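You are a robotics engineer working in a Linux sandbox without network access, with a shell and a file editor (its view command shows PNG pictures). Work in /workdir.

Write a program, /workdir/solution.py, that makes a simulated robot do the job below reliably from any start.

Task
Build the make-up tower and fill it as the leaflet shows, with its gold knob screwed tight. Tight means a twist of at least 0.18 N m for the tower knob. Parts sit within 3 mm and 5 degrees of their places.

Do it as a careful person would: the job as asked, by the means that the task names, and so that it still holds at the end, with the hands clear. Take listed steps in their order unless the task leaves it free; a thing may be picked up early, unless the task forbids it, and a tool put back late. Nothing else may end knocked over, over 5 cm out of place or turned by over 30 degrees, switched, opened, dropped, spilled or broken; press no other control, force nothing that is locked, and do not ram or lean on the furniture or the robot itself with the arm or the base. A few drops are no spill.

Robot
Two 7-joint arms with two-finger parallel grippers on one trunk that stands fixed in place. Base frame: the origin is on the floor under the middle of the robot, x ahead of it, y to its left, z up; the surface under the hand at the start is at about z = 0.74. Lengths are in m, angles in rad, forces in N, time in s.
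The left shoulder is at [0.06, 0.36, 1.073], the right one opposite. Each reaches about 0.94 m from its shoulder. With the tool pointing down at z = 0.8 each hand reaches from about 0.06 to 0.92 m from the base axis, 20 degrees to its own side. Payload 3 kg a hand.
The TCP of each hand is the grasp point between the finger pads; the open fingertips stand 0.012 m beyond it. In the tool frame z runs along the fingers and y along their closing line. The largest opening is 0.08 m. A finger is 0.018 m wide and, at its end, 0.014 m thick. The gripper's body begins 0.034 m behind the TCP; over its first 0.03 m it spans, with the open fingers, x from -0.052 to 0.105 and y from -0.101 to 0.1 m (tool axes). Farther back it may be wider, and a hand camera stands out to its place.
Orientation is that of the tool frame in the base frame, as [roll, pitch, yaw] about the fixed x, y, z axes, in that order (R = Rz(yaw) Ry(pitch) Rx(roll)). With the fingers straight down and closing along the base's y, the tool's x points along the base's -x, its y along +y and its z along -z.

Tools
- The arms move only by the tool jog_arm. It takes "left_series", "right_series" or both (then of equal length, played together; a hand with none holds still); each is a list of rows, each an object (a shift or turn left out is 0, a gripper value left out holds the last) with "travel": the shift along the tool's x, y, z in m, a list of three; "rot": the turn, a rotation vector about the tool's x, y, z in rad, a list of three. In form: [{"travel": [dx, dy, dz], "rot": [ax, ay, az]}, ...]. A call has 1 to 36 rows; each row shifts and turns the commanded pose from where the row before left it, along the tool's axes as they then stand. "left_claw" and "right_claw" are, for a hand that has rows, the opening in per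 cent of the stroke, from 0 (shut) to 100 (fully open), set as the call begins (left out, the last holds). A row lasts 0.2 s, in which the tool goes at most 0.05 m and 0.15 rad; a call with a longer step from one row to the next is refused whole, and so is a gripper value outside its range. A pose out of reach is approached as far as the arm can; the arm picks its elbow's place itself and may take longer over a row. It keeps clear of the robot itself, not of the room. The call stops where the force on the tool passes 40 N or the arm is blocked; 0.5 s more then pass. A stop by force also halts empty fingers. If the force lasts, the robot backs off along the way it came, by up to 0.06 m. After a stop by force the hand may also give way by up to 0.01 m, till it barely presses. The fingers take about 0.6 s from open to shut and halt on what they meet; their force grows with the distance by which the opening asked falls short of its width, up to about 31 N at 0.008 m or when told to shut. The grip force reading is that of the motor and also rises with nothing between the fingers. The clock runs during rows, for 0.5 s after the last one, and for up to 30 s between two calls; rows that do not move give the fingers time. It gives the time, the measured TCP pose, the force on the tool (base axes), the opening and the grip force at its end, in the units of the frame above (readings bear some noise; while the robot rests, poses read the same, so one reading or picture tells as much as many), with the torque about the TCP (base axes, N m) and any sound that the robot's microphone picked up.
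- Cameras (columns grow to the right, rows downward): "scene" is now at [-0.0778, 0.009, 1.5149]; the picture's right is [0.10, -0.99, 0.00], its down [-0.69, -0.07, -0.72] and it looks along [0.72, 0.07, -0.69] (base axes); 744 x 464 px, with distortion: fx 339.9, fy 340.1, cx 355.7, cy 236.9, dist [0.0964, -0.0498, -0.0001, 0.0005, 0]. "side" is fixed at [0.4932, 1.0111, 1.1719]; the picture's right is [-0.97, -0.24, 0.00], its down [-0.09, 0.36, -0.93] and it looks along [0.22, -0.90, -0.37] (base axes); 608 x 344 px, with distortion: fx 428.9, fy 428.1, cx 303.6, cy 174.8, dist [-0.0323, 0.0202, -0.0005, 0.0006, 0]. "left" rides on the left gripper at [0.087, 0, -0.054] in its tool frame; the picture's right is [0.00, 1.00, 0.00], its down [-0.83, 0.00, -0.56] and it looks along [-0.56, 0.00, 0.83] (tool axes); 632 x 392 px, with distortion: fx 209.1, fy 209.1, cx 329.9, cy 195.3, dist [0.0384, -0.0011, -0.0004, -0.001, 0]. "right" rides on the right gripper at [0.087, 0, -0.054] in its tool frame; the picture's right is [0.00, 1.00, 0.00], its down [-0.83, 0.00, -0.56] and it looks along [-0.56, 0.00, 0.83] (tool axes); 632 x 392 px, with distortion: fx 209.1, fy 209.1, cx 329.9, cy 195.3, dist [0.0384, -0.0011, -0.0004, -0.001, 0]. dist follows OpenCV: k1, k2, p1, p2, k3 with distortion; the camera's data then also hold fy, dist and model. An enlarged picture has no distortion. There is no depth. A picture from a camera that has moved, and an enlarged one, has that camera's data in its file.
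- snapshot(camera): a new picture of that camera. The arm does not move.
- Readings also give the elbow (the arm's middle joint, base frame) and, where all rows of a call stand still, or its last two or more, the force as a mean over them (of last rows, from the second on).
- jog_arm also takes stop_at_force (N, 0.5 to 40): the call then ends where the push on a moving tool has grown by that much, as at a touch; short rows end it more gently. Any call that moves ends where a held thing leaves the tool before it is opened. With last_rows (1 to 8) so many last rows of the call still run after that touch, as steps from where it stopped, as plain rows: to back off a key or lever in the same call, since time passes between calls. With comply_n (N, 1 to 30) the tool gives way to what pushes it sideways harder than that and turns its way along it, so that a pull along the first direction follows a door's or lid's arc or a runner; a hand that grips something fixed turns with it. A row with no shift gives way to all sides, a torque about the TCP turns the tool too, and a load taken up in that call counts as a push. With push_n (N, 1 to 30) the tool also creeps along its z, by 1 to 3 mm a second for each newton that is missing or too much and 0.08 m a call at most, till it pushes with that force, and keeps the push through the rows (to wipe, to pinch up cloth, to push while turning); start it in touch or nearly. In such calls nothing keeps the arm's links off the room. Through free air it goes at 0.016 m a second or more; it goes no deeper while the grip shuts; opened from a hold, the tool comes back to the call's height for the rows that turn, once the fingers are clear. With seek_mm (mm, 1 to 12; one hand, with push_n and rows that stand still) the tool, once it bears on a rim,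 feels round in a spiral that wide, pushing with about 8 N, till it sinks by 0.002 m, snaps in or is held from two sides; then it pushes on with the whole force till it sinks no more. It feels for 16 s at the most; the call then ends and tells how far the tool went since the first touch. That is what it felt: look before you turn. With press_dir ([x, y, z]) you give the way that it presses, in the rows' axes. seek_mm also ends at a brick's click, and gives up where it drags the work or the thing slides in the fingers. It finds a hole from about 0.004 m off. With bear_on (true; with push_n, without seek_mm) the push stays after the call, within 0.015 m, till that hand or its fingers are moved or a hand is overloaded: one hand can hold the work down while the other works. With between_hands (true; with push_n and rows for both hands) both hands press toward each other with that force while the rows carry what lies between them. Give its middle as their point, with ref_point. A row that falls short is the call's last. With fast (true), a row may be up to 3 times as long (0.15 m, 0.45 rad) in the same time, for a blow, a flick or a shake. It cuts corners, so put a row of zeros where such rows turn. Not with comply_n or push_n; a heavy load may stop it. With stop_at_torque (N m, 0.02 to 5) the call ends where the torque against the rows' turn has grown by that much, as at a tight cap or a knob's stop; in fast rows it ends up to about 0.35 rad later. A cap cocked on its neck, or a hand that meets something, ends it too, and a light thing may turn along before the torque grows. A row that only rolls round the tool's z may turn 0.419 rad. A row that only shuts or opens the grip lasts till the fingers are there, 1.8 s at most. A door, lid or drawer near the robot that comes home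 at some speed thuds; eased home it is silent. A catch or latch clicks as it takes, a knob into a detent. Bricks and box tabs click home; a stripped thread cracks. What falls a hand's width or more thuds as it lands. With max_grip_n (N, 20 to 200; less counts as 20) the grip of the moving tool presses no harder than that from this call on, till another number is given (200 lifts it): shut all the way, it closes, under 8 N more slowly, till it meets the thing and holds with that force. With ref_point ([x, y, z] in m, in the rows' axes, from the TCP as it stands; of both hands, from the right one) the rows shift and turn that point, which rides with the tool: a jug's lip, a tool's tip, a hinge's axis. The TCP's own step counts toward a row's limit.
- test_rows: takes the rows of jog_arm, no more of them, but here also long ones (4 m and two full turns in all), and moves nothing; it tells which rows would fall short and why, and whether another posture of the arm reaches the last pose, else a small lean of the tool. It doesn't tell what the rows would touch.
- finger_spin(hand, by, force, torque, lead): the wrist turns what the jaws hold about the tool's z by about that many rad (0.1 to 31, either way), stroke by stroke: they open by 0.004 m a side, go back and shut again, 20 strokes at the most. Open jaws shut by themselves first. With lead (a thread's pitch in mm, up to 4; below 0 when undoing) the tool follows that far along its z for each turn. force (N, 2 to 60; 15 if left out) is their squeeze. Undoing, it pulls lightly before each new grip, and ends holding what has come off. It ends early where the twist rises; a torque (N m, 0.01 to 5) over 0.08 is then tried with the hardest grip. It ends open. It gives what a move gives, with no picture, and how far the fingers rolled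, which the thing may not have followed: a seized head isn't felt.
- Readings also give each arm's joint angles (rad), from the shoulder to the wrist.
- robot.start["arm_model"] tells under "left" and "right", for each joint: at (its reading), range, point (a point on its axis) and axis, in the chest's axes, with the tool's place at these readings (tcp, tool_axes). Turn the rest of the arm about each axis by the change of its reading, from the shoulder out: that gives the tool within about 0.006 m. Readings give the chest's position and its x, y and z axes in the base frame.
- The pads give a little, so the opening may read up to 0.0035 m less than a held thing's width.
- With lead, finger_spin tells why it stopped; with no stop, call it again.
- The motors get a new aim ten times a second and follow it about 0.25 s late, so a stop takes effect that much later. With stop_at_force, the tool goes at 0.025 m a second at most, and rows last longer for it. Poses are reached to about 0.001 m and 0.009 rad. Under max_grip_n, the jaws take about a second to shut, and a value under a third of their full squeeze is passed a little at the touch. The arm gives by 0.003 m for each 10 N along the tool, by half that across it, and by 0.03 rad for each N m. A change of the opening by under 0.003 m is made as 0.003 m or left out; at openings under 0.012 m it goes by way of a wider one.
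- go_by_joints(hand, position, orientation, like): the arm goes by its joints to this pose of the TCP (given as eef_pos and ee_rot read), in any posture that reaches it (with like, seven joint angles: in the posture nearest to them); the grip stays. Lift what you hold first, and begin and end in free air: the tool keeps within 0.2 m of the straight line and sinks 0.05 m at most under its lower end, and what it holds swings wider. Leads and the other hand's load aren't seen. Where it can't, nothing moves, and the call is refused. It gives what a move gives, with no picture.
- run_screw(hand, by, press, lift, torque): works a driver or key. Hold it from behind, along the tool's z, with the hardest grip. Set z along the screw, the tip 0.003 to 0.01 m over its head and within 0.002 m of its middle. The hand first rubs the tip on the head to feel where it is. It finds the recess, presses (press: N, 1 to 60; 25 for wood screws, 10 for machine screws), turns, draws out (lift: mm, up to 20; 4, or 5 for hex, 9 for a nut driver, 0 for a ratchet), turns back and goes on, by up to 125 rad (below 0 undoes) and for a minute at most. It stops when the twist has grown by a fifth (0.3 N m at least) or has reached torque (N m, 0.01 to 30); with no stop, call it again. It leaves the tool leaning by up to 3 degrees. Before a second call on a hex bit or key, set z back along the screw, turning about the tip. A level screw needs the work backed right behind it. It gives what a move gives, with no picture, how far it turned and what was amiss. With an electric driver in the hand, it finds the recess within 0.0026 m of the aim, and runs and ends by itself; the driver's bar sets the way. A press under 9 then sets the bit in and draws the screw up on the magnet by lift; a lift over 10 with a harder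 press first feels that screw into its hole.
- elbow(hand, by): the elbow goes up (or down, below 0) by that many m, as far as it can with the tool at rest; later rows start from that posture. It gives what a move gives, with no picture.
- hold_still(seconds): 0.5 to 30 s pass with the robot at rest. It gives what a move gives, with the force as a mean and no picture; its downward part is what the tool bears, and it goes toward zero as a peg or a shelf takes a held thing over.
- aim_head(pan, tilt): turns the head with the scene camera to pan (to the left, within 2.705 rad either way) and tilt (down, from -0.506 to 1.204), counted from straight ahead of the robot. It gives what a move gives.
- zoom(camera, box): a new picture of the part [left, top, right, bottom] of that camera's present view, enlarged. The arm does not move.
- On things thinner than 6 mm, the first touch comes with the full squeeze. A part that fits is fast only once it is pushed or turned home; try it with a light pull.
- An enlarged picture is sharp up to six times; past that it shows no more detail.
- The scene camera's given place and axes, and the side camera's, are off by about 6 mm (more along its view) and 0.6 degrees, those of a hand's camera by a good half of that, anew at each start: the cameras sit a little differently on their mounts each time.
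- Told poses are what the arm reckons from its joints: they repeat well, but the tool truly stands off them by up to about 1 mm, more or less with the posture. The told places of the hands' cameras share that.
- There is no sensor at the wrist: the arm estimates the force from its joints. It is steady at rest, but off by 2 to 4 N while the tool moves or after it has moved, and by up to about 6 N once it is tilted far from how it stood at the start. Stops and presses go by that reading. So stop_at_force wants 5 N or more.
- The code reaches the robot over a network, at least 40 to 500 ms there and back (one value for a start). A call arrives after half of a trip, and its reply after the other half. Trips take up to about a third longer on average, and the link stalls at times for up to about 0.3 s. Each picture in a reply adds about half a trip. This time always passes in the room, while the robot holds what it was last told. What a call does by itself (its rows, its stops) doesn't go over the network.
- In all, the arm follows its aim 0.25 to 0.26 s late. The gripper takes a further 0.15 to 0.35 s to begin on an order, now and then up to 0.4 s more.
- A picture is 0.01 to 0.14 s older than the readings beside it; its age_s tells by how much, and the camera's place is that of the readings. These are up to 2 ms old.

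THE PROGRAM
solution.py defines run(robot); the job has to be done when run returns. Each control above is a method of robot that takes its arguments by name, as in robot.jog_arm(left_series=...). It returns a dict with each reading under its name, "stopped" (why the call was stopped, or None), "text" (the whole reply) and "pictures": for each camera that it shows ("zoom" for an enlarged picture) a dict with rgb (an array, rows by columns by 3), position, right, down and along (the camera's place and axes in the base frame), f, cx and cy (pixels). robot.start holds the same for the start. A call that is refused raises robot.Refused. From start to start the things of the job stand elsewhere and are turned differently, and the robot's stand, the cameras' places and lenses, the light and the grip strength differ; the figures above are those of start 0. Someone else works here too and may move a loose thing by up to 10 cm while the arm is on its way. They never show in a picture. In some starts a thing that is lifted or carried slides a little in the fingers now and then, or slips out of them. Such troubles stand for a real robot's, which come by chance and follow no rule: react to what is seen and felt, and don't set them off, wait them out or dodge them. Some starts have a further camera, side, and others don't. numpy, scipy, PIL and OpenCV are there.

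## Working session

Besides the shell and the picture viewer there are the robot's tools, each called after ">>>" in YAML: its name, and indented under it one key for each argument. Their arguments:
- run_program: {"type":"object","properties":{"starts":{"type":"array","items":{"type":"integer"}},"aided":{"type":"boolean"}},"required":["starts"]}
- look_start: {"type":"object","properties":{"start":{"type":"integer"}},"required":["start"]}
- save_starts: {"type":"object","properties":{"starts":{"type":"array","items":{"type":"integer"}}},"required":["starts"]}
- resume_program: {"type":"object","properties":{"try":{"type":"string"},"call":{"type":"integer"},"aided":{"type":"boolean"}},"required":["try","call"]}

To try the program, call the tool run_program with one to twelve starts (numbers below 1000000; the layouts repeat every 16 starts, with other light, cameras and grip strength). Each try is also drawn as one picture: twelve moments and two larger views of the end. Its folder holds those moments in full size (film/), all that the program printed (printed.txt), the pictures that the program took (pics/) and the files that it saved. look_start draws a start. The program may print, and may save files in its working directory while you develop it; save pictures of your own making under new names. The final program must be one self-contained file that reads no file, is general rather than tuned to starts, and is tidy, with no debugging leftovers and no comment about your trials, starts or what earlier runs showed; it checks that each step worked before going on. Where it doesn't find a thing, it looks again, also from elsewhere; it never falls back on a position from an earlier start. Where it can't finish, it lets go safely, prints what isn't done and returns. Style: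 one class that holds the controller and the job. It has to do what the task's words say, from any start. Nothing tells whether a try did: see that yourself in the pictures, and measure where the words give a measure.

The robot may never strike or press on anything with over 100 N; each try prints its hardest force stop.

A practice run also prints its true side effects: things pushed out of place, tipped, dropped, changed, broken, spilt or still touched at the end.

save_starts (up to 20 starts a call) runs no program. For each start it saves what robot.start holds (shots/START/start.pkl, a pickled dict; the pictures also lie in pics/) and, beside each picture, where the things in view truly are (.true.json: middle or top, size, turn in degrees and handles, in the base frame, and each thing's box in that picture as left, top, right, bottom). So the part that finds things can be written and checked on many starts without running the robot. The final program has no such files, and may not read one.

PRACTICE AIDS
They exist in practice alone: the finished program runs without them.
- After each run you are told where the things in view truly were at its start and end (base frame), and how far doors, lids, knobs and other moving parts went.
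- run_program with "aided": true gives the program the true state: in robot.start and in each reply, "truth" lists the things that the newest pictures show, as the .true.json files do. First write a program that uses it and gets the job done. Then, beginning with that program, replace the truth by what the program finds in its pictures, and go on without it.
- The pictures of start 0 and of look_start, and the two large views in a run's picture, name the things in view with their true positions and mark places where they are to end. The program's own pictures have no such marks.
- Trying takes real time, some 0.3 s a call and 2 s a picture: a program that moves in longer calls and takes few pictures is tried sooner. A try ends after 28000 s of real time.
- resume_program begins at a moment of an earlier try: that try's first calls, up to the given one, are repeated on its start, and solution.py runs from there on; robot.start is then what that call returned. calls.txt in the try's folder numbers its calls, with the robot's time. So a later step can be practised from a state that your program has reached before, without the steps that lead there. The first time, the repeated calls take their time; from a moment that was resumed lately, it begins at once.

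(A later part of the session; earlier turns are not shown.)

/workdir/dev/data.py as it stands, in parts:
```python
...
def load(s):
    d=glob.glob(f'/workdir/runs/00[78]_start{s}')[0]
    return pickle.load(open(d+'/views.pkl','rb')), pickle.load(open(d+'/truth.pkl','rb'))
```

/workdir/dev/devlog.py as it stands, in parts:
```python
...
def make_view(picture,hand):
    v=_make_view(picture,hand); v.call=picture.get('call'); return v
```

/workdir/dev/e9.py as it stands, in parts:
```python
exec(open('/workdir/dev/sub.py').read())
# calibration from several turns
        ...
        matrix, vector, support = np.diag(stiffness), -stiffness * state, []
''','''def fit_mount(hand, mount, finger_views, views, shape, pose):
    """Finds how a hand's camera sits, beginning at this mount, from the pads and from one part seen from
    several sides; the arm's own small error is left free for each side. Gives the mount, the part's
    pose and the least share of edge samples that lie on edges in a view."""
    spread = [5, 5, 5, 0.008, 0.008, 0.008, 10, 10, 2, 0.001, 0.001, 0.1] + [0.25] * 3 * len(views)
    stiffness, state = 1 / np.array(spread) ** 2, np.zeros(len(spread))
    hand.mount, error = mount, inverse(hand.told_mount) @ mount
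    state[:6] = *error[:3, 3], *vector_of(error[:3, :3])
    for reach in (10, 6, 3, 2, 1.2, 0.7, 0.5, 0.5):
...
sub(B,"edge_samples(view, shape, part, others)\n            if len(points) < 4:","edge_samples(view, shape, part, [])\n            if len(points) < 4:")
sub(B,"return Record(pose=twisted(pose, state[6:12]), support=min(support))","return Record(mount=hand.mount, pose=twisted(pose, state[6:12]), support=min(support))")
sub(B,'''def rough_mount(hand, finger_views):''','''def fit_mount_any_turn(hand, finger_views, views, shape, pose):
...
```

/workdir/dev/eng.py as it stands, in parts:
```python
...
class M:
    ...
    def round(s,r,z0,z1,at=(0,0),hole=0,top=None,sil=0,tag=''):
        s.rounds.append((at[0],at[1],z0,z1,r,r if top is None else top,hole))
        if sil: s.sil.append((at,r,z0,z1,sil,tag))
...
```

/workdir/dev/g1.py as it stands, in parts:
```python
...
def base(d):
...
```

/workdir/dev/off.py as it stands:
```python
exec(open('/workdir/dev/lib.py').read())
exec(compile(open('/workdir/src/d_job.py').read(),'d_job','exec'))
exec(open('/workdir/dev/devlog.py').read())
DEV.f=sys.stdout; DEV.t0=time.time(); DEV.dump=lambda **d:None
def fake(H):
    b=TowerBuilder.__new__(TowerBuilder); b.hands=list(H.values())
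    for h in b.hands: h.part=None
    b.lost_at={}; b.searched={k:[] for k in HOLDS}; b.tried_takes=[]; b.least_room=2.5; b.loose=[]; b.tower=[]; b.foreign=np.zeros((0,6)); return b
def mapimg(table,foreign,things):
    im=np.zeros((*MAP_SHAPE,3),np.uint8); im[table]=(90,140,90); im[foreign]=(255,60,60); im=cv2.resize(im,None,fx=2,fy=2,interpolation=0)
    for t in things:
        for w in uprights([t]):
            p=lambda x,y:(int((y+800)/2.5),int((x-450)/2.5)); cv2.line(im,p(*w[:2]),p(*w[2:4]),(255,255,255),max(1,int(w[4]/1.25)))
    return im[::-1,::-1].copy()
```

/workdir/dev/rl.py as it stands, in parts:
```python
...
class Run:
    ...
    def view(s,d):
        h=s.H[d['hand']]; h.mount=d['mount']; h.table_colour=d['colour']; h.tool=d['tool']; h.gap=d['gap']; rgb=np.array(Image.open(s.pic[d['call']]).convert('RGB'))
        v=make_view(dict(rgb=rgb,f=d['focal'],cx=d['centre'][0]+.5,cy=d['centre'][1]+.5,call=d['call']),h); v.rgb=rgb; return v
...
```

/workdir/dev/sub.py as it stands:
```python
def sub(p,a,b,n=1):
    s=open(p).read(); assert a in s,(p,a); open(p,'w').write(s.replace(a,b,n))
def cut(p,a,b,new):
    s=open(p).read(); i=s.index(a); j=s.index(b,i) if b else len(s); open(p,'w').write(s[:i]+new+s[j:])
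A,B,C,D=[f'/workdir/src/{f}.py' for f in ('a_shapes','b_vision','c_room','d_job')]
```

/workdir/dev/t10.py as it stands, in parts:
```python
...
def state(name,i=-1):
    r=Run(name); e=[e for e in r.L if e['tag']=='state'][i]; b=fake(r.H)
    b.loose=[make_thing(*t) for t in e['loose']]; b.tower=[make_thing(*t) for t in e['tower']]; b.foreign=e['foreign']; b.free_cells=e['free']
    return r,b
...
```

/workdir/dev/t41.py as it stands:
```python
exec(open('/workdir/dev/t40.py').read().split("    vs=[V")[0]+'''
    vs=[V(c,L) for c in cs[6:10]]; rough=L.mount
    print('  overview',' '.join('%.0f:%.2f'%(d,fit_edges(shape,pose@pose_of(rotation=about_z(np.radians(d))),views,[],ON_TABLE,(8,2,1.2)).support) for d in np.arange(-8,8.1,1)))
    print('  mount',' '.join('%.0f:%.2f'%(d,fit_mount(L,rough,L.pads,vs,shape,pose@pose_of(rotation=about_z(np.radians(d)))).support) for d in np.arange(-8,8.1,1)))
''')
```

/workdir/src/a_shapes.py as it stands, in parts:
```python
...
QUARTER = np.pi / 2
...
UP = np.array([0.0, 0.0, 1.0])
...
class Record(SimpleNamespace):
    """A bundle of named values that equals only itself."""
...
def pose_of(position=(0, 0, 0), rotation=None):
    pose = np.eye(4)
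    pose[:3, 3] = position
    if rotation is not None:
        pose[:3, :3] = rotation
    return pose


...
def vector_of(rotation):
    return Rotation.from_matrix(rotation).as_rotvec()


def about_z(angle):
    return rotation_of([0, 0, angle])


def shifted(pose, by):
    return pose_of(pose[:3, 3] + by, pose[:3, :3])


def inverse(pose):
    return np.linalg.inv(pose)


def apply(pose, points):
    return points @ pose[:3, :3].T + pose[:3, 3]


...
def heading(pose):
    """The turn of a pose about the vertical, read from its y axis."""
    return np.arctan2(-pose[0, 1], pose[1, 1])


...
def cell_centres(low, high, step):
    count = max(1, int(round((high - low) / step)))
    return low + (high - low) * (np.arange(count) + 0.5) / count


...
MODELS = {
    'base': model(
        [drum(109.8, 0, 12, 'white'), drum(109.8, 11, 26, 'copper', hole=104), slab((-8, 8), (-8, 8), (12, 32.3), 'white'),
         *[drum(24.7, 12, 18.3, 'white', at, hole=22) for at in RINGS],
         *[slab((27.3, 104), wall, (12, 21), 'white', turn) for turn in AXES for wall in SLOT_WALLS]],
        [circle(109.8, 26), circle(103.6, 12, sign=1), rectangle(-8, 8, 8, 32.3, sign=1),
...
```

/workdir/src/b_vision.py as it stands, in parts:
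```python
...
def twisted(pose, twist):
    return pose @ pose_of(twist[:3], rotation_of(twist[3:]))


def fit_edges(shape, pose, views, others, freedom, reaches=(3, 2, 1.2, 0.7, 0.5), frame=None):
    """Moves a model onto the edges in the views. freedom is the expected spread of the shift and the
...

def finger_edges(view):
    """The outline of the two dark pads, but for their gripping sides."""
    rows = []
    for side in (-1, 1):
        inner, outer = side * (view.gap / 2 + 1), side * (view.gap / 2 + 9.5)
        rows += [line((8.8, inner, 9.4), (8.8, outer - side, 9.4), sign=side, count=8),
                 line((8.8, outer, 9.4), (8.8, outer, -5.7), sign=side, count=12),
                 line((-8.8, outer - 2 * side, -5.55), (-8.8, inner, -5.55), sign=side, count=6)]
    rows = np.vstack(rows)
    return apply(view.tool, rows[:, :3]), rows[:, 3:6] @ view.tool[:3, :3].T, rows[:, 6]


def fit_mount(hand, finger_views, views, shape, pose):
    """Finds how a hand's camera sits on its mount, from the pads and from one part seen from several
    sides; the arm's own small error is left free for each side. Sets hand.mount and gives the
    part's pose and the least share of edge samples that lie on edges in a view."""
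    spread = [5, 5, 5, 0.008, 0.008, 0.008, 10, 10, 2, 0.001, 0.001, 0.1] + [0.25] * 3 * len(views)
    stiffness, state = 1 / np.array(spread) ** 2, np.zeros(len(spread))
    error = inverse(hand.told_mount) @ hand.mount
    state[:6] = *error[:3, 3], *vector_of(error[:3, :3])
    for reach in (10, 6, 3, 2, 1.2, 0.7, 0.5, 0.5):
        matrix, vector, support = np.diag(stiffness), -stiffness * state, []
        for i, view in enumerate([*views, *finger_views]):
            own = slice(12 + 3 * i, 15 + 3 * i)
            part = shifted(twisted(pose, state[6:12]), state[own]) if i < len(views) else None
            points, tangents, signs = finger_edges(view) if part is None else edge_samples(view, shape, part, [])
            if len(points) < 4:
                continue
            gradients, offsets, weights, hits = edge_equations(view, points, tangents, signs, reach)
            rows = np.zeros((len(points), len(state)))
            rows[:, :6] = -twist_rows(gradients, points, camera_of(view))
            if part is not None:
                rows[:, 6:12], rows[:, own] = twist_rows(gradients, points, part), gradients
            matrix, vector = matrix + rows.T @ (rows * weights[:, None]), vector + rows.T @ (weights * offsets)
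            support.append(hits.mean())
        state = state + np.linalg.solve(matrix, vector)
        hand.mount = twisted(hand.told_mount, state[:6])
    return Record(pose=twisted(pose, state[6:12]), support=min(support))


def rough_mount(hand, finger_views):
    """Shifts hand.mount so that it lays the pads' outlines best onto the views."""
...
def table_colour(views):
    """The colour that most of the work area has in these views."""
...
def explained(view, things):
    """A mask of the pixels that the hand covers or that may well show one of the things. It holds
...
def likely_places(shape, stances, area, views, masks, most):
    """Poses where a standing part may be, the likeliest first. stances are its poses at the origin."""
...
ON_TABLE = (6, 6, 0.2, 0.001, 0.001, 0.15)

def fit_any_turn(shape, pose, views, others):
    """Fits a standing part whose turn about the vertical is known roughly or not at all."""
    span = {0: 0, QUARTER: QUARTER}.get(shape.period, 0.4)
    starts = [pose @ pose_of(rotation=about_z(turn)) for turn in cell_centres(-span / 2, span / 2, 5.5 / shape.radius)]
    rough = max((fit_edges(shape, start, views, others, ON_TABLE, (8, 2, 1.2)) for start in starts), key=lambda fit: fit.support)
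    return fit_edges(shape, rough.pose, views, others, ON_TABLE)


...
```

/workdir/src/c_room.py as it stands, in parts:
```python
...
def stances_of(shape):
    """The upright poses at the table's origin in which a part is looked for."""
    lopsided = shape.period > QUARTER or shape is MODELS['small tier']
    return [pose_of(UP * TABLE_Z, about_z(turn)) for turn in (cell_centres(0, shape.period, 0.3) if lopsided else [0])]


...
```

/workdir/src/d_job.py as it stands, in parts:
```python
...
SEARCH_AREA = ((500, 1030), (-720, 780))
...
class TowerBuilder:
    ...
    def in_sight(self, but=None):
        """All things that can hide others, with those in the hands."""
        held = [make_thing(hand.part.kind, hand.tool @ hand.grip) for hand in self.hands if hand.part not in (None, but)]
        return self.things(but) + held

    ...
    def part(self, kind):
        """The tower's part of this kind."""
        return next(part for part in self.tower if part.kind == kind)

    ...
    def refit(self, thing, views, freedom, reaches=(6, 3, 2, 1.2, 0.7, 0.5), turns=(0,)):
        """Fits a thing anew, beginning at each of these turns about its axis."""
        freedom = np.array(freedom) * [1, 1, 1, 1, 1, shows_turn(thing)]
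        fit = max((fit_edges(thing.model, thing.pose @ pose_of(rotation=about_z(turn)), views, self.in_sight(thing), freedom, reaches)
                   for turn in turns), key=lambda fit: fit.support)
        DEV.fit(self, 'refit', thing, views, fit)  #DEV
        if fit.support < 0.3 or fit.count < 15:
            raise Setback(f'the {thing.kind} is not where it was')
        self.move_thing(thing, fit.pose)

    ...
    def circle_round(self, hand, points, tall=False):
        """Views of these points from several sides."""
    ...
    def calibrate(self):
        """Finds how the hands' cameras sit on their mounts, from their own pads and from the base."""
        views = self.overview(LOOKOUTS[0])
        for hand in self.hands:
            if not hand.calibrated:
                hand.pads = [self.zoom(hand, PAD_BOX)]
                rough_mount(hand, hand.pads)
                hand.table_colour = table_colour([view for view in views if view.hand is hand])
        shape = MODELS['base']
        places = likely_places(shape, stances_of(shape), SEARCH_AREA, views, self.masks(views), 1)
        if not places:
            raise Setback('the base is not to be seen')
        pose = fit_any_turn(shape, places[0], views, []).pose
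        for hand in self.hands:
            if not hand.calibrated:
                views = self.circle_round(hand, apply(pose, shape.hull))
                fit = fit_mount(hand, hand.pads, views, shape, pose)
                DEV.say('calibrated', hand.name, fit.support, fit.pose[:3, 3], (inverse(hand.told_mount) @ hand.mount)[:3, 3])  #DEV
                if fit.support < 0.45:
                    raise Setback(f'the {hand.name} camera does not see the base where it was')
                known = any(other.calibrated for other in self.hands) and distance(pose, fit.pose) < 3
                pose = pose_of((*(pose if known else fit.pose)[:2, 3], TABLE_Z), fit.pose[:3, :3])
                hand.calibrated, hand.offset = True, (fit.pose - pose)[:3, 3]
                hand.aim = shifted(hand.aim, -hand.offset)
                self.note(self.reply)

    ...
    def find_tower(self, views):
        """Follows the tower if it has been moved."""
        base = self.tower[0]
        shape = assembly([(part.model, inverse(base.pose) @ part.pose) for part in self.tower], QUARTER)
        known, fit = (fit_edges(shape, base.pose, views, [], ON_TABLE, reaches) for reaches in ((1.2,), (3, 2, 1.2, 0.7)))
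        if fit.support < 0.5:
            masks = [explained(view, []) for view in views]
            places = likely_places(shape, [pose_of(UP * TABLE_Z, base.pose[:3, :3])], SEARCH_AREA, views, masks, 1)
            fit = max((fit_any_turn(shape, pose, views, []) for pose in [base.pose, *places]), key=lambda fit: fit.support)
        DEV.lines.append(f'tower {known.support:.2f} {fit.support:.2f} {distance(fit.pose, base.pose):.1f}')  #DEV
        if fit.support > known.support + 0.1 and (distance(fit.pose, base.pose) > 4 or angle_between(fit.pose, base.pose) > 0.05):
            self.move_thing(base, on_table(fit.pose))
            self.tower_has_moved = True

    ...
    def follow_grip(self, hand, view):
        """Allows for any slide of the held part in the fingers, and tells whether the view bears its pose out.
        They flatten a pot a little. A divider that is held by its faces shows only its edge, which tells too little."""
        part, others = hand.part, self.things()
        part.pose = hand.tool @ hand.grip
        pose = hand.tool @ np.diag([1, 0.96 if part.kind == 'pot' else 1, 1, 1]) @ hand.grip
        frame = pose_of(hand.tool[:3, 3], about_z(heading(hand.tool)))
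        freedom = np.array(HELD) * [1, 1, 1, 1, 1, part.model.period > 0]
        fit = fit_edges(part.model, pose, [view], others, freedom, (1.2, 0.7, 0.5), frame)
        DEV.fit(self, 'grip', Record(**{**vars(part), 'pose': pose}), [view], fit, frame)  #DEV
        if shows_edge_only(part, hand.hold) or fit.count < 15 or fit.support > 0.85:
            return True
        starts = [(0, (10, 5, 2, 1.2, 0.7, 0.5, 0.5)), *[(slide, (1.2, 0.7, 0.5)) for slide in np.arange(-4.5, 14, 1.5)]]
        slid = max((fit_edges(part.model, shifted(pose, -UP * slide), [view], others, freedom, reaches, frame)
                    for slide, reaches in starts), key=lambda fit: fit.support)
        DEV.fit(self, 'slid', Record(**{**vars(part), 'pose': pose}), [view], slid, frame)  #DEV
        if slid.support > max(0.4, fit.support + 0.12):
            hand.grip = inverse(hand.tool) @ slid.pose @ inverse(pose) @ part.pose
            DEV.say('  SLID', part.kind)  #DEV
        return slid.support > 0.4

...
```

>>> run_program:
  starts: [4,6,11,20,22,27]
  aided: true

```text
start 4: the program ran to its end; ended at 532 s after 179 calls; force stops 0; side effects: none; picture: runs/031_start4/film.png
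truly, at the start (base frame, m): tower base middle [0.757, 0.067, 0.757], turned -93.0 degrees; cream pot middle [0.703, 0.623, 0.76], turned -98.0 degrees; divider middle [0.637, 0.518, 0.771], turned 2.0 degrees; cream pot middle [0.61, 0.29, 0.76], turned -124.0 degrees; divider middle [0.638, 0.483, 0.771], turned 2.0 degrees; cream pot middle [0.695, 0.236, 0.76], turned 165.0 degrees; divider middle [0.639, 0.448, 0.771], turned 2.0 degrees; cream pot middle [0.752, 0.483, 0.76], turned -140.0 degrees; divider middle [0.64, 0.413, 0.771], turned 2.0 degrees; tower column middle [0.922, -0.27, 0.784], turned -85.0 degrees; large tier middle [0.84, 0.345, 0.791], turned -90.0 degrees; small tier middle [0.816, -0.233, 0.755], turned -114.0 degrees; serum bottle middle [0.642, -0.378, 0.767], turned 155.0 degrees; black lipstick middle [0.632, -0.14, 0.774], turned 132.0 degrees; serum bottle middle [0.753, -0.404, 0.767], turned 168.0 degrees; black lipstick middle [0.852, -0.1, 0.774], turned 16.0 degrees
truly, at the end (base frame, m): tower base middle [0.658, 0.032, 0.757], turned -180.0 degrees; cream pot middle [0.703, 0.623, 0.76], turned -98.0 degrees; divider middle [0.637, 0.518, 0.771], turned 2.0 degrees; cream pot middle [0.61, 0.29, 0.76], turned -124.0 degrees; divider middle [0.638, 0.483, 0.771], turned 2.0 degrees; cream pot middle [0.695, 0.236, 0.76], turned 165.0 degrees; divider middle [0.639, 0.448, 0.771], turned 2.0 degrees; cream pot middle [0.752, 0.483, 0.76], turned -140.0 degrees; divider middle [0.64, 0.413, 0.771], turned 2.0 degrees; tower column middle [0.926, -0.242, 0.756], turned -13.0 degrees; large tier middle [0.84, 0.345, 0.791], turned -90.0 degrees; small tier middle [0.816, -0.233, 0.755], turned -114.0 degrees; serum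 bottle middle [0.642, -0.378, 0.767], turned 155.0 degrees; black lipstick middle [0.632, -0.14, 0.774], turned 132.0 degrees; serum bottle middle [0.753, -0.404, 0.767], turned 168.0 degrees; black lipstick middle [0.852, -0.1, 0.774], turned 16.0 degrees
Setback: the base has slipped out of the fingers.
Setback: the column has slipped out of the fingers.
Setback: there is no way to take the column to its place.
Setback: there is no way to take the column to its place.
Setback: there is no way to take the column to its place.
Not done: 4 x pot not in place, 4 x divider not in place, 1 x column not in place, 1 x large tier not in place, 4 x bottle not in place, 1 x small tier not in place, 1 x knob not in place, 4 x lipstick not in place.

start 6: the program ran to its end; ended at 586 s after 196 calls; force stops 0; side effects: none; picture: runs/031_start6/film.png
truly, at the start (base frame, m): tower base middle [0.786, 0.076, 0.757], turned -100.0 degrees; cream pot middle [0.598, 0.266, 0.76], turned 73.0 degrees; divider middle [0.62, 0.559, 0.771], turned 32.0 degrees; cream pot middle [0.586, 0.018, 0.76], turned 100.0 degrees; divider middle [0.639, 0.529, 0.771], turned 32.0 degrees; cream pot middle [0.8, 0.494, 0.76], turned -145.0 degrees; divider middle [0.657, 0.499, 0.771], turned 32.0 degrees; cream pot middle [0.708, 0.29, 0.76], turned -63.0 degrees; divider middle [0.676, 0.47, 0.771], turned 32.0 degrees; tower column middle [0.926, -0.266, 0.784], turned 31.0 degrees; large tier middle [0.844, 0.312, 0.791], turned -88.0 degrees; small tier middle [0.894, -0.138, 0.755], turned -7.0 degrees; serum bottle middle [0.777, -0.201, 0.767], turned -20.0 degrees; black lipstick middle [0.591, 0.08, 0.774], turned 53.0 degrees; serum bottle middle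 [0.721, -0.11, 0.767], turned 31.0 degrees; black lipstick middle [0.867, -0.299, 0.774], turned 97.0 degrees
truly, at the end (base frame, m): tower base middle [0.662, 0.027, 0.757], turned -90.0 degrees; cream pot middle [0.598, 0.266, 0.76], turned 73.0 degrees; divider middle [0.62, 0.559, 0.771], turned 32.0 degrees; cream pot middle [0.662, 0.207, 0.76], turned 114.0 degrees; divider middle [0.639, 0.529, 0.771], turned 32.0 degrees; cream pot middle [0.8, 0.494, 0.76], turned -145.0 degrees; divider middle [0.657, 0.499, 0.771], turned 32.0 degrees; cream pot middle [0.708, 0.29, 0.76], turned -63.0 degrees; divider middle [0.676, 0.47, 0.771], turned 32.0 degrees; tower column middle [0.994, -0.343, 0.756], turned 47.0 degrees; large tier middle [0.844, 0.312, 0.791], turned -88.0 degrees; small tier middle [0.894, -0.138, 0.755], turned -7.0 degrees; serum bottle middle [0.777, -0.201, 0.767], turned -20.0 degrees; black lipstick middle [0.642, 0.357, 0.774], turned 83.0 degrees; serum bottle middle [0.721, -0.11, 0.767], turned 31.0 degrees; black lipstick middle [0.867, -0.299, 0.774], turned 97.0 degrees
Setback: the column has slipped out of the fingers.
Setback: there is no way to take the column to its place.
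Setback: there is no way to take the column to its place.
Setback: there is no way to take the column to its place.
Setback: there is no way to take the column to its place.
Not done: 4 x pot not in place, 4 x divider not in place, 1 x column not in place, 1 x large tier not in place, 4 x bottle not in place, 1 x small tier not in place, 1 x knob not in place, 4 x lipstick not in place.

start 11: the program ran to its end; ended at 1449 s after 466 calls; force stops 0; side effects: none; picture: runs/031_start11/film.png
truly, at the start (base frame, m): tower base middle [0.802, -0.001, 0.757], turned 110.0 degrees; cream pot middle [0.612, 0.263, 0.76], turned -179.0 degrees; divider middle [0.702, 0.348, 0.771], turned -1.0 degrees; cream pot middle [0.61, -0.15, 0.76], turned 92.0 degrees; divider middle [0.701, 0.313, 0.771], turned -1.0 degrees; cream pot middle [0.779, 0.47, 0.76], turned 86.0 degrees; divider middle [0.7, 0.278, 0.771], turned -1.0 degrees; cream pot middle [0.617, 0.179, 0.76], turned 91.0 degrees; divider middle [0.699, 0.243, 0.771], turned -1.0 degrees; tower column middle [0.897, -0.207, 0.784], turned 50.0 degrees; large tier middle [0.858, 0.252, 0.791], turned -88.0 degrees; small tier middle [0.851, -0.309, 0.755], turned 7.0 degrees; serum bottle middle [0.621, -0.068, 0.767], turned -105.0 degrees; black lipstick middle [0.863, -0.404, 0.774], turned -29.0 degrees; serum bottle middle [0.734, -0.347, 0.767], turned -47.0 degrees; black lipstick middle [0.727, -0.185, 0.774], turned 138.0 degrees
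truly, at the end (base frame, m): tower base middle [0.663, 0.022, 0.757], turned 180.0 degrees; cream pot middle [0.612, 0.263, 0.76], turned -179.0 degrees; divider middle [0.702, 0.348, 0.771], turned -1.0 degrees; cream pot middle [0.61, -0.15, 0.76], turned 92.0 degrees; divider middle [0.701, 0.313, 0.771], turned -1.0 degrees; cream pot middle [0.779, 0.47, 0.76], turned 86.0 degrees; divider middle [0.7, 0.278, 0.771], turned -1.0 degrees; cream pot middle [0.617, 0.179, 0.76], turned 91.0 degrees; divider middle [0.699, 0.243, 0.771], turned -1.0 degrees; tower column middle [1.027, -0.207, 0.756], turned -155.0 degrees; large tier middle [0.858, 0.252, 0.791], turned -88.0 degrees; small tier middle [0.846, -0.317, 0.755], turned 2.0 degrees; serum bottle middle [0.667, -0.204, 0.767], turned -120.0 degrees; black lipstick middle [0.863, -0.404, 0.774], turned -29.0 degrees; serum bottle middle [0.734, -0.347, 0.767], turned -47.0 degrees; black lipstick middle [0.727, -0.185, 0.774], turned 138.0 degrees
Setback: the column has slipped out of the fingers.
Setback: no column is to be seen.
Setback: no column is to be seen.
Setback: no column is to be seen.
Setback: no column is to be seen.
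Not done: 4 x pot not in place, 4 x divider not in place, 1 x column not in place, 1 x large tier not in place, 4 x bottle not in place, 1 x small tier not in place, 1 x knob not in place, 4 x lipstick not in place.

start 20: the program ran to its end; ended at 470 s after 166 calls; force stops 0; side effects: none; picture: runs/031_start20/film.png
truly, at the start (base frame, m): tower base middle [0.757, 0.067, 0.757], turned -93.0 degrees; cream pot middle [0.703, 0.623, 0.76], turned -98.0 degrees; divider middle [0.637, 0.518, 0.771], turned 2.0 degrees; cream pot middle [0.61, 0.29, 0.76], turned -124.0 degrees; divider middle [0.638, 0.483, 0.771], turned 2.0 degrees; cream pot middle [0.695, 0.236, 0.76], turned 165.0 degrees; divider middle [0.639, 0.448, 0.771], turned 2.0 degrees; cream pot middle [0.752, 0.483, 0.76], turned -140.0 degrees; divider middle [0.64, 0.413, 0.771], turned 2.0 degrees; tower column middle [0.922, -0.27, 0.784], turned -85.0 degrees; large tier middle [0.84, 0.345, 0.791], turned -90.0 degrees; small tier middle [0.816, -0.233, 0.755], turned -114.0 degrees; serum bottle middle [0.642, -0.378, 0.767], turned 155.0 degrees; black lipstick middle [0.632, -0.14, 0.774], turned 132.0 degrees; serum bottle middle [0.753, -0.404, 0.767], turned 168.0 degrees; black lipstick middle [0.852, -0.1, 0.774], turned 16.0 degrees
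truly, at the end (base frame, m): tower base middle [0.658, 0.032, 0.757], turned -90.0 degrees; cream pot middle [0.703, 0.623, 0.76], turned -98.0 degrees; divider middle [0.637, 0.518, 0.771], turned 2.0 degrees; cream pot middle [0.61, 0.29, 0.76], turned -124.0 degrees; divider middle [0.638, 0.483, 0.771], turned 2.0 degrees; cream pot middle [0.695, 0.236, 0.76], turned 165.0 degrees; divider middle [0.639, 0.448, 0.771], turned 2.0 degrees; cream pot middle [0.752, 0.483, 0.76], turned -140.0 degrees; divider middle [0.64, 0.413, 0.771], turned 2.0 degrees; tower column middle [0.904, -0.164, 0.756], turned 179.0 degrees; large tier middle [0.84, 0.345, 0.791], turned -90.0 degrees; small tier middle [0.813, -0.234, 0.755], turned -112.0 degrees; serum bottle middle [0.642, -0.378, 0.767], turned 155.0 degrees; black lipstick middle [0.632, -0.14, 0.774], turned 132.0 degrees; serum bottle middle [0.753, -0.404, 0.767], turned 168.0 degrees; black lipstick middle [0.852, -0.1, 0.774], turned 16.0 degrees
Setback: the column has slipped out of the fingers.
Setback: there is no way to take the column to its place.
Setback: there is no way to take the column to its place.
Setback: there is no way to take the column to its place.
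Setback: there is no way to take the column to its place.
Not done: 4 x pot not in place, 4 x divider not in place, 1 x column not in place, 1 x large tier not in place, 4 x bottle not in place, 1 x small tier not in place, 1 x knob not in place, 4 x lipstick not in place.

start 22: the program ran to its end; ended at 183 s after 116 calls; force stops 0; side effects: none; picture: runs/031_start22/film.png
truly, at the start (base frame, m): tower base middle [0.786, 0.076, 0.757], turned -100.0 degrees; cream pot middle [0.598, 0.266, 0.76], turned 73.0 degrees; divider middle [0.62, 0.559, 0.771], turned 32.0 degrees; cream pot middle [0.586, 0.018, 0.76], turned 100.0 degrees; divider middle [0.639, 0.529, 0.771], turned 32.0 degrees; cream pot middle [0.8, 0.494, 0.76], turned -145.0 degrees; divider middle [0.657, 0.499, 0.771], turned 32.0 degrees; cream pot middle [0.708, 0.29, 0.76], turned -63.0 degrees; divider middle [0.676, 0.47, 0.771], turned 32.0 degrees; tower column middle [0.926, -0.266, 0.784], turned 31.0 degrees; large tier middle [0.844, 0.312, 0.791], turned -88.0 degrees; small tier middle [0.894, -0.138, 0.755], turned -7.0 degrees; serum bottle middle [0.777, -0.201, 0.767], turned -20.0 degrees; black lipstick middle [0.591, 0.08, 0.774], turned 53.0 degrees; serum bottle middle [0.721, -0.11, 0.767], turned 31.0 degrees; black lipstick middle [0.867, -0.299, 0.774], turned 97.0 degrees
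truly, at the end (base frame, m): tower base middle [0.786, 0.076, 0.757], turned -100.0 degrees; cream pot middle [0.598, 0.266, 0.76], turned 73.0 degrees; divider middle [0.62, 0.559, 0.771], turned 32.0 degrees; cream pot middle [0.586, 0.018, 0.76], turned 100.0 degrees; divider middle [0.639, 0.529, 0.771], turned 32.0 degrees; cream pot middle [0.8, 0.494, 0.76], turned -145.0 degrees; divider middle [0.657, 0.499, 0.771], turned 32.0 degrees; cream pot middle [0.708, 0.29, 0.76], turned -63.0 degrees; divider middle [0.676, 0.47, 0.771], turned 32.0 degrees; tower column middle [0.926, -0.266, 0.784], turned 31.0 degrees; large tier middle [0.844, 0.312, 0.791], turned -88.0 degrees; small tier middle [0.894, -0.138, 0.755], turned -7.0 degrees; serum bottle middle [0.777, -0.201, 0.767], turned -20.0 degrees; black lipstick middle [0.591, 0.08, 0.774], turned 53.0 degrees; serum bottle middle [0.721, -0.11, 0.767], turned 31.0 degrees; black lipstick middle [0.867, -0.299, 0.774], turned 97.0 degrees
Setback: the left camera does not see the base where it was.
Setback: the left camera does not see the base where it was.
Setback: the left camera does not see the base where it was.
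Setback: the left camera does not see the base where it was.
Setback: the left camera does not see the base where it was.
Not done: 1 x base not in place, 4 x pot not in place, 4 x divider not in place, 1 x column not in place, 1 x large tier not in place, 4 x bottle not in place, 1 x small tier not in place, 1 x knob not in place, 4 x lipstick not in place.

start 27: the program ran to its end; ended at 887 s after 433 calls; force stops 0; side effects: none; picture: runs/031_start27/film.png
truly, at the start (base frame, m): tower base middle [0.802, -0.001, 0.757], turned 110.0 degrees; cream pot middle [0.612, 0.263, 0.76], turned -179.0 degrees; divider middle [0.702, 0.348, 0.771], turned -1.0 degrees; cream pot middle [0.61, -0.15, 0.76], turned 92.0 degrees; divider middle [0.701, 0.313, 0.771], turned -1.0 degrees; cream pot middle [0.779, 0.47, 0.76], turned 86.0 degrees; divider middle [0.7, 0.278, 0.771], turned -1.0 degrees; cream pot middle [0.617, 0.179, 0.76], turned 91.0 degrees; divider middle [0.699, 0.243, 0.771], turned -1.0 degrees; tower column middle [0.897, -0.207, 0.784], turned 50.0 degrees; large tier middle [0.858, 0.252, 0.791], turned -88.0 degrees; small tier middle [0.851, -0.309, 0.755], turned 7.0 degrees; serum bottle middle [0.621, -0.068, 0.767], turned -105.0 degrees; black lipstick middle [0.863, -0.404, 0.774], turned -29.0 degrees; serum bottle middle [0.734, -0.347, 0.767], turned -47.0 degrees; black lipstick middle [0.727, -0.185, 0.774], turned 138.0 degrees
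truly, at the end (base frame, m): tower base middle [0.663, 0.023, 0.757], turned -180.0 degrees; cream pot middle [0.612, 0.263, 0.76], turned -179.0 degrees; divider middle [0.702, 0.348, 0.771], turned -1.0 degrees; cream pot middle [0.61, -0.15, 0.76], turned 92.0 degrees; divider middle [0.701, 0.313, 0.771], turned -1.0 degrees; cream pot middle [0.779, 0.47, 0.76], turned 86.0 degrees; divider middle [0.7, 0.278, 0.771], turned -1.0 degrees; cream pot middle [0.617, 0.179, 0.76], turned 91.0 degrees; divider middle [0.699, 0.243, 0.771], turned -1.0 degrees; tower column middle [0.662, 0.023, 0.796], turned -89.0 degrees; large tier middle [0.858, 0.252, 0.791], turned -88.0 degrees; small tier middle [0.851, -0.309, 0.755], turned 7.0 degrees; serum bottle middle [0.667, -0.202, 0.767], turned -120.0 degrees; black lipstick middle [0.863, -0.404, 0.774], turned -29.0 degrees; serum bottle middle [0.734, -0.347, 0.767], turned -47.0 degrees; black lipstick middle [0.682, -0.347, 0.774], turned 153.0 degrees
Setback: the column has slipped out of the fingers.
Setback: there is no way to take the column to its place.
Not done: 4 x pot not in place, 4 x divider not in place, 1 x large tier not in place, 4 x bottle not in place, 1 x small tier not in place, 1 x knob not in place, 4 x lipstick not in place.
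```

```bash
cd /workdir && python dev/dg.py 031 | cut -c1-900; grep -h calibrated runs/031_start22/log.txt; python dev/t40.py 031_start22; python dev/t41.py 031_start22
```

```text
start11  botR. basR~0.4. colR~0.4 DROP@900,-231,806
  !98 the column has slipped out of the fingers [F153 col 684,296,787 z-0.5 -0.25/0.30] [F167 col 753,-256,721 z1.0 -0.31/0.22] [F179 col 670,-205,731 z1.0 -0.31/0.26] [F191 col 743,-348,706 z1.0 -0.12/0.33]
  !191 no column is to be seen [F244 col 699,273,787 z-0.4 -0.34/0.29] [F257 col 824,-349,749 z0.9 -0.42/0.37] [F269 col 762,-251,721 z1.0 -0.28/0.28] [F281 col 735,-338,699 z1.0 -0.06/0.27] !281 [F333 col 658,256,772 z-0.4 -0.03/0.32] [F347 col 664,-201,730 z0.7 -0.33/0.24] [F359 col 856,-402,718 z1.0 -0.23/0.18] [F374 col 693,358,767 z0.0 -0.07/0.29] !374 [F426 col 671,320,774 z-0.2 -0.17/0.30] [F439 col 673,-207,709 z1.0 -0.06/0.29] [F451 col 812,-354,747 z0.9 -0.46/0.23] [F465 col 674,360,757 z0.1 -0.10/0.29] !465
start20  basL. colR~0.6 DROP@905,-250,805
  !79 the column has slipped out of the fingers [F149 col 904,-208,756 z0.0 0.67/0.80]
  !149 there is no way to take the column to its place !156 !160 !164
start22 
  !23 the left camera does not see the base where it was !46 !69 !92 !115
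start27  botR. basR~0.4. colR~0.4 DROP@893,-184,806
  !99 the column has slipped out of the fingers [F151 col 897,-176,756 z0.0 0.60/0.89] botR. lipR. lipR. lipR. lipR. lipR.
  !279 there is no way to take the column to its place lipR. colRDRAG{1.6>1.6,0.9>0.9} [F336 col 834,-170,756 z0.0 0.62/0.91] colR{1.6>1.9,0.4>0.1}(-10.9) [F369 col 798,-231,756 z0.0 0.73/0.87] colR{1.6>0.0,0.5>1.1}. [F405 col 777,-176,740 z1.0 0.63/0.89] colR.
start4  basL
  !55 the base has slipped out of the fingers [F79 bas 759,67,740 z1.0 0.73/0.92] basL. colR~0.6 DROP@914,-293,804
  !112 the column has slipped out of the fingers [F166 col 916,-284,756 z0.0 0.67/0.87]
  !166 there is no way to take the column to its place !173 !177
start6  potL~0.2. lipL. basL. colR~0.6 DROP@928,-290,806
  !123 the column has slipped out of the fingers [F179 col 963,-312,756 z0.0 0.70/0.92]
  !179 there is no way to take the column to its place !186 !190 !194
[23 31] calibrated left 0.30 [784.77  76.77 740.08] [ -2.12  -1.75 -10.76]
[46 68] calibrated left 0.34 [788.1   76.06 739.58] [ -5.08  -1.8  -10.56]
[69 104] calibrated left 0.25 [784.93  74.4  738.42] [ -2.76  -1.17 -11.03]
[92 140] calibrated left 0.24 [785.17  74.5  738.6 ] [ -2.98  -1.33 -10.93]
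[115 175] calibrated left 0.32 [787.7   77.36 739.96] [ -2.64  -1.79 -10.67]
031_start22 first [787.8  80.6 739.7] -13.9 0.46
031_start22 first [787.8  80.6 739.7] -13.9 0.46
  overview -8:0.32 -7:0.29 -6:0.30 -5:0.29 -4:0.29 -3:0.32 -2:0.33 -1:0.41 0:0.35 1:0.37 2:0.30 3:0.31 4:0.32 5:0.32 6:0.32 7:0.33 8:0.47Traceback (most recent call last):
  File "/workdir/dev/t40.py", line 16, in <module>
    f=fit_mount(L,rough,L.pads,vs,shape,pose@pose_of(rotation=about_z(turn))); print('  %.0f -> %.1f %.2f'%(np.degrees(turn),np.degrees(heading(f.pose)),f.support),f.pose[:3,3].round(1),(inverse(L.told_mount)@f.mount)[:3,3].round(1))
TypeError: fit_mount() takes 5 positional arguments but 6 were given
Traceback (most recent call last):
  File "/workdir/dev/t41.py", line 1, in <module>
    exec(open('/workdir/dev/t40.py').read().split("    vs=[V")[0]+'''
    ~~~~^^^^^^^^^^^^^^^^^^^^^^^^^^^^^^^^^^^^^^^^^^^^^^^^^^^^^^^^^^^^^
  File "<string>", line 17, in <module>
  File "<string>", line 17, in <genexpr>
TypeError: fit_mount() takes 5 positional arguments but 6 were given
```

```bash
cd /workdir && python - <<'E'
exec(open('/workdir/dev/sub.py').read())
sub(B,'''def fit_mount(hand, finger_views, views, shape, pose):
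    """Finds how a hand's camera sits on its mount, from the pads and from one part seen from several
    sides; the arm's own small error is left free for each side. Sets hand.mount and gives the
    part's pose and the least share of edge samples that lie on edges in a view."""''','''def fit_mount(hand, mount, finger_views, views, shape, pose):
    """Finds how a hand's camera sits, beginning at this mount, from the pads and from one part seen from
    several sides; the arm's own small error is left free for each side. Gives the mount, the part's
    pose and the least share of edge samples that lie on edges in a view."""''')
sub(B,"    error = inverse(hand.told_mount) @ hand.mount\n","    hand.mount, error = mount, inverse(hand.told_mount) @ mount\n")
sub(B,"return Record(pose=twisted(pose, state[6:12]), support=min(support))","return Record(mount=hand.mount, pose=twisted(pose, state[6:12]), support=min(support))")
sub(B,'''def fit_any_turn(shape, pose, views, others):
    """Fits a standing part whose turn about the vertical is known roughly or not at all."""
    span = {0: 0, QUARTER: QUARTER}.get(shape.period, 0.4)
    starts = [pose @ pose_of(rotation=about_z(turn)) for turn in cell_centres(-span / 2, span / 2, 5.5 / shape.radius)]
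    rough = max((fit_edges(shape, start, views, others, ON_TABLE, (8, 2, 1.2)) for start in starts), key=lambda fit: fit.support)
    return fit_edges(shape, rough.pose, views, others, ON_TABLE)
''','''def turned_starts(shape, pose):
    """The poses from which to fit a standing part whose turn about the vertical is known roughly or not at all."""
    span = {0: 0, QUARTER: QUARTER}.get(shape.period, 0.4)
    return [pose @ pose_of(rotation=about_z(turn)) for turn in cell_centres(-span / 2, span / 2, 5.5 / shape.radius)]


def fit_any_turn(shape, pose, views, others):
    rough = best_supported(fit_edges(shape, start, views, others, ON_TABLE, (8, 2, 1.2)) for start in turned_starts(shape, pose))
    return fit_edges(shape, rough.pose, views, others, ON_TABLE)
''')
sub(B,'''def finger_edges(view):''','''def best_supported(fits):
    return max(fits, key=lambda fit: fit.support)


def finger_edges(view):''')
sub(D,'''                views = self.circle_round(hand, apply(pose, shape.hull))
                fit = fit_mount(hand, hand.pads, views, shape, pose)
''','''                views, rough = self.circle_round(hand, apply(pose, shape.hull)), hand.mount
                fit = best_supported(fit_mount(hand, rough, hand.pads, views, shape, start) for start in turned_starts(shape, pose))
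                hand.mount = fit.mount
''')
sub(D,'''        fit = max((fit_edges(thing.model, thing.pose @ pose_of(rotation=about_z(turn)), views, self.in_sight(thing), freedom, reaches)
                   for turn in turns), key=lambda fit: fit.support)
''','''        starts = [thing.pose @ pose_of(rotation=about_z(turn)) for turn in turns]
        fit = best_supported(fit_edges(thing.model, start, views, self.in_sight(thing), freedom, reaches) for start in starts)
''')
sub(D,"fit = max((fit_any_turn(shape, pose, views, []) for pose in [base.pose, *places]), key=lambda fit: fit.support)","fit = best_supported(fit_any_turn(shape, pose, views, []) for pose in [base.pose, *places])")
sub(D,'''        slid = max((fit_edges(part.model, shifted(pose, -UP * slide), [view], others, freedom, reaches, frame)
                    for slide, reaches in starts), key=lambda fit: fit.support)
''','''        slid = best_supported(fit_edges(part.model, shifted(pose, -UP * slide), [view], others, freedom, reaches, frame)
                              for slide, reaches in starts)
''')
E
cat > dev/t44.py <<'E'
# calibration replay with made-up mount errors
exec(open('/workdir/dev/rl.py').read())
N=int(sys.argv[1]); SC=float(sys.argv[2]); rng=np.random.default_rng(int(SC*10))
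for name in sys.argv[3:]:
    r=Run(name); H=r.H; L,R_=H['left'],H['right']; cs=sorted(r.pic); shape=MODELS['base']
    def V(call,h):
        p=r.pic[call]; j=json.load(open(p[:-3]+'json')); cam=pose_of(1000*np.array(j['position']),Rotation.from_matrix(np.array([j['right'],j['down'],j['along']]).T).as_matrix())
        h.tool=cam@inverse(MOUNT); h.gap=80.; return make_view(dict(j,rgb=np.array(Image.open(p).convert('RGB')),call=call),h)
    views=[V(cs[0],L),V(cs[1],L),V(cs[2],R_),V(cs[3],R_)]; L.pads=[V(cs[4],L)]; R_.pads=[V(cs[5],R_)]; vs=[V(c,L) for c in cs[6:10]]; true={}; out=[]
    for k in range(N+1):
        for h in(L,R_):
            h.told_mount=MOUNT if not k else twisted(true[h.name],SC*rng.normal(size=6)*[2.5,2.5,5,.005,.005,.005])
            rough_mount(h,h.pads); h.table_colour=table_colour([v for v in views if v.hand is h])
            if not k: true[h.name]=h.mount
        places=likely_places(shape,stances_of(shape),SEARCH_AREA,views,[explained(v,[]) for v in views],1)
        if not places: out.append('none'); continue
        f0=fit_any_turn(shape,places[0],views,[]); rough=L.mount
        f=best_supported(fit_mount(L,rough,L.pads,vs,shape,s) for s in turned_starts(shape,f0.pose))
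        if not k: true['left']=f.mount; P=f.pose; out.append(f'{P[:3,3].round(1)} {np.degrees(heading(P)):.1f}')
        e=inverse(true['left'])@f.mount
        out.append(f'{f0.support:.2f}/{f.support:.2f}({np.linalg.norm(e[:3,3]):.1f})')
    print(name,*out,flush=True)
E
(python dev/t44.py 6 1.3 031_start22 031_start4 031_start6 > /tmp/a.txt 2>&1 &) ; python dev/t44.py 6 1.3 031_start11 031_start20 031_start27; sleep 5; cat /tmp/a.txt
```

```text
031_start11 [801.7  -1.3 739.6] 19.9 0.86/0.90(0.0) 0.90/0.91(0.1) 0.81/0.78(0.1) 0.63/0.91(0.0) 0.87/0.91(0.0) 0.91/0.90(0.0) 0.59/0.91(0.0)
031_start20 [756.1  67.9 739.9] -3.1 0.63/0.92(0.0) 0.63/0.69(0.1) 0.91/0.93(0.0) 0.88/0.92(0.1) 0.83/0.93(0.1) 0.62/0.60(0.4) 0.69/0.71(0.3)
031_start27 [802.2  -0.6 738.7] 19.8 0.64/0.92(0.0) 0.91/0.91(0.0) 0.87/0.76(0.2) 0.83/0.41(1.4) 0.59/0.81(0.2) 0.45/0.66(0.5) 0.47/0.91(0.0)
031_start22 [786.6  75.2 739.4] -10.4 0.46/0.93(0.0) 0.68/0.93(0.1) 0.64/0.93(0.1) 0.58/0.93(0.0) 0.61/0.93(0.1) 0.76/0.93(0.0) 0.54/0.93(0.1)
031_start4 [755.3  68.6 738.7] -3.0 0.70/0.92(0.0) 0.65/0.92(0.1) 0.77/0.92(0.1) 0.58/0.92(0.2) 0.78/0.92(0.2) 0.67/0.92(0.0) 0.44/0.92(0.1)
031_start6 [786.7  77.8 739.6] -10.4 0.71/0.93(0.0) 0.92/0.93(0.1) 0.59/0.63(3.5) 0.76/0.88(0.1) 0.63/0.93(0.1) 0.68/0.70(3.4) 0.71/0.37(0.2)
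```

```bash
cd /workdir && sed -e "s/return Record(mount=hand.mount, pose=twisted(pose, state\[6:12\]), support=min(support))/&/" -i src/b_vision.py && cat > dev/t45.py <<'E'
src=open('/workdir/dev/t44.py').read()
src=src.replace("N=int","""import inspect
_s=open('/workdir/src/b_vision.py').read(); _s=_s[_s.index('def fit_mount('):_s.index('def rough_mount(')].replace('support=min(support))','support=min(support),all=np.round(support,2))'); exec(_s)
N=int""",1).replace("        out.append(f'{f0.support","""        if f.support<0.85:
            g=fit_mount(L,f.mount,L.pads,vs,shape,f.pose); t=inverse(true['left'])@L.told_mount; e2=inverse(true['left'])@g.mount; e0=inverse(true['left'])@rough
            print('  told',t[:3,3].round(1),(1000*vector_of(t[:3,:3])).round(),'rough',e0[:3,3].round(1),'fit',e[:3,3].round(1),(1000*vector_of(e[:3,:3])).round(),f.all,'again',e2[:3,3].round(1),g.all)
        out.append(f'{f0.support""")
exec(src)
E
(python dev/t45.py 6 1.3 031_start22 031_start4 031_start6 > /tmp/a.txt 2>&1 &) ; python dev/t45.py 6 1.3 031_start11 031_start20 031_start27; sleep 8; cat /tmp/a.txt; grep -h "calibrated" runs/0[23]*/log.txt | python -c "
import sys,re,numpy as np
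a=[np.array(re.findall(r'\[([^\]]*)\]',l)[-1].split(),float) for l in sys.stdin if float(l.split()[4])>.8]
a=np.array(a); print(len(a),a.mean(0),a.std(0),a.min(0),a.max(0))"
```

```text
  told [-0.8  2.3  4.6] [ -3.  -2. -12.] rough [-0.8  0.3  1.6] fit [ 0.1 -0.1  0. ] [-1. -0.  1.] [0.95 0.94 0.78 0.9  1.  ] again [-0. -0.  0.] [0.94 0.94 0.9  0.91 1.  ]
031_start11 [801.7  -1.3 739.6] 19.9 0.86/0.90(0.0) 0.90/0.91(0.1) 0.81/0.78(0.1) 0.63/0.91(0.0) 0.87/0.91(0.0) 0.91/0.90(0.0) 0.59/0.91(0.0)
  told [ 5.9 -1.  -4.8] [5. 0. 1.] rough [-0.1 -1.  -1.8] fit [ 0.   0.1 -0. ] [ 1. -0. -0.] [0.93 0.94 0.69 0.91 1.  ] again [ 0. -0.  0.] [0.93 0.94 0.93 0.92 1.  ]
  told [-3.4 -1.4 16.2] [-1.  6.  3.] rough [-1.5  0.6 -1.8] fit [ 0.2  0.3 -0.1] [ 3. -2.  0.] [0.86 0.6  0.78 0.92 1.  ] again [ 0. -0.  0.] [0.93 0.94 0.94 0.92 1.  ]
  told [ 3.   0.4 -1.3] [-5.  6. -1.] rough [-1.  -1.6 -1.3] fit [ 0.1  0.3 -0.1] [ 3. -1. -0.] [0.93 0.94 0.71 0.78 1.  ] again [-0.  0. -0.] [0.93 0.94 0.93 0.92 1.  ]
031_start20 [756.1  67.9 739.9] -3.1 0.63/0.92(0.0) 0.63/0.69(0.1) 0.91/0.93(0.0) 0.88/0.92(0.1) 0.83/0.93(0.1) 0.62/0.60(0.4) 0.69/0.71(0.3)
  told [9.5 2.7 0.6] [ 16.  -3. -16.] rough [-0.5  0.9 -2.4] fit [-0.1  0.1 -0. ] [ 1.  0. -2.] [0.96 0.96 0.76 0.92 1.  ] again [-0.  0. -0.] [0.95 0.96 0.92 0.92 1.  ]
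  told [-4.   0.8  3. ] [3. 0. 1.] rough [0.  0.8 0. ] fit [-1.4 -0.1  0. ] [-1. 11. -4.] [0.77 0.57 0.66 0.41 1.  ] again [ 0.  0. -0.] [0.95 0.96 0.92 0.92 1.  ]
  told [2.4 5.4 1.6] [ -8. -15.   8.] rough [ 2.4 -0.6  1.6] fit [-0.  -0.2  0.1] [-2.  0. -0.] [0.96 0.82 0.81 0.82 1.  ] again [-0. -0.  0.] [0.96 0.96 0.92 0.92 1.  ]
  told [-3.6 -1.4  9. ] [ -7. -17. -15.] rough [2.5 0.5 3.1] fit [-0.2 -0.4  0.1] [-4.  2. -1.] [0.95 0.95 0.81 0.66 0.83] again [-0. -0.  0.] [0.96 0.96 0.92 0.91 1.  ]
031_start27 [802.2  -0.6 738.7] 19.8 0.64/0.92(0.0) 0.91/0.91(0.0) 0.87/0.76(0.2) 0.83/0.41(1.4) 0.59/0.81(0.2) 0.45/0.66(0.5) 0.47/0.91(0.0)
031_start22 [786.6  75.2 739.4] -10.4 0.46/0.93(0.0) 0.68/0.93(0.1) 0.64/0.93(0.1) 0.58/0.93(0.0) 0.61/0.93(0.1) 0.76/0.93(0.0) 0.54/0.93(0.1)
031_start4 [755.3  68.6 738.7] -3.0 0.70/0.92(0.0) 0.65/0.92(0.1) 0.77/0.92(0.1) 0.58/0.92(0.2) 0.78/0.92(0.2) 0.67/0.92(0.0) 0.44/0.92(0.1)
  told [9.5 2.7 0.6] [ 16.  -3. -16.] rough [-0.5  0.9 -2.4] fit [-2.9  1.5 -1.3] [  9.  13. -27.] [0.88 0.79 0.63 0.73 0.87] again [-0.1 -0.  -0. ] [0.95 0.96 0.93 0.93 1.  ]
  told [-3.6 -1.4  9. ] [ -7. -17. -15.] rough [2.5 0.5 3.1] fit [0.3 2.1 2.6] [  4.   6. -21.] [0.7  0.71 0.74 0.7  0.77] again [1.3 1.6 3. ] [0.94 0.96 0.93 0.93 0.65]
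  told [-0.5 -1.8 -1.6] [ -5.  12. -15.] rough [-2.5  0.2  1.4] fit [-0.1 -0.1  0.2] [-1. -0. -1.] [0.95 0.97 0.37 0.93 1.  ] again [-0. -0.  0.] [0.94 0.97 0.93 0.94 1.  ]
031_start6 [786.7  77.8 739.6] -10.4 0.71/0.93(0.0) 0.92/0.93(0.1) 0.59/0.63(3.5) 0.76/0.88(0.1) 0.63/0.93(0.1) 0.68/0.70(3.4) 0.71/0.37(0.2)
127 [-0.88173228  0.35984252 -0.5823622 ] [2.09491401 2.27068826 4.12372346] [ -6.53  -6.15 -12.6 ] [ 5.09  4.95 12.22]
```

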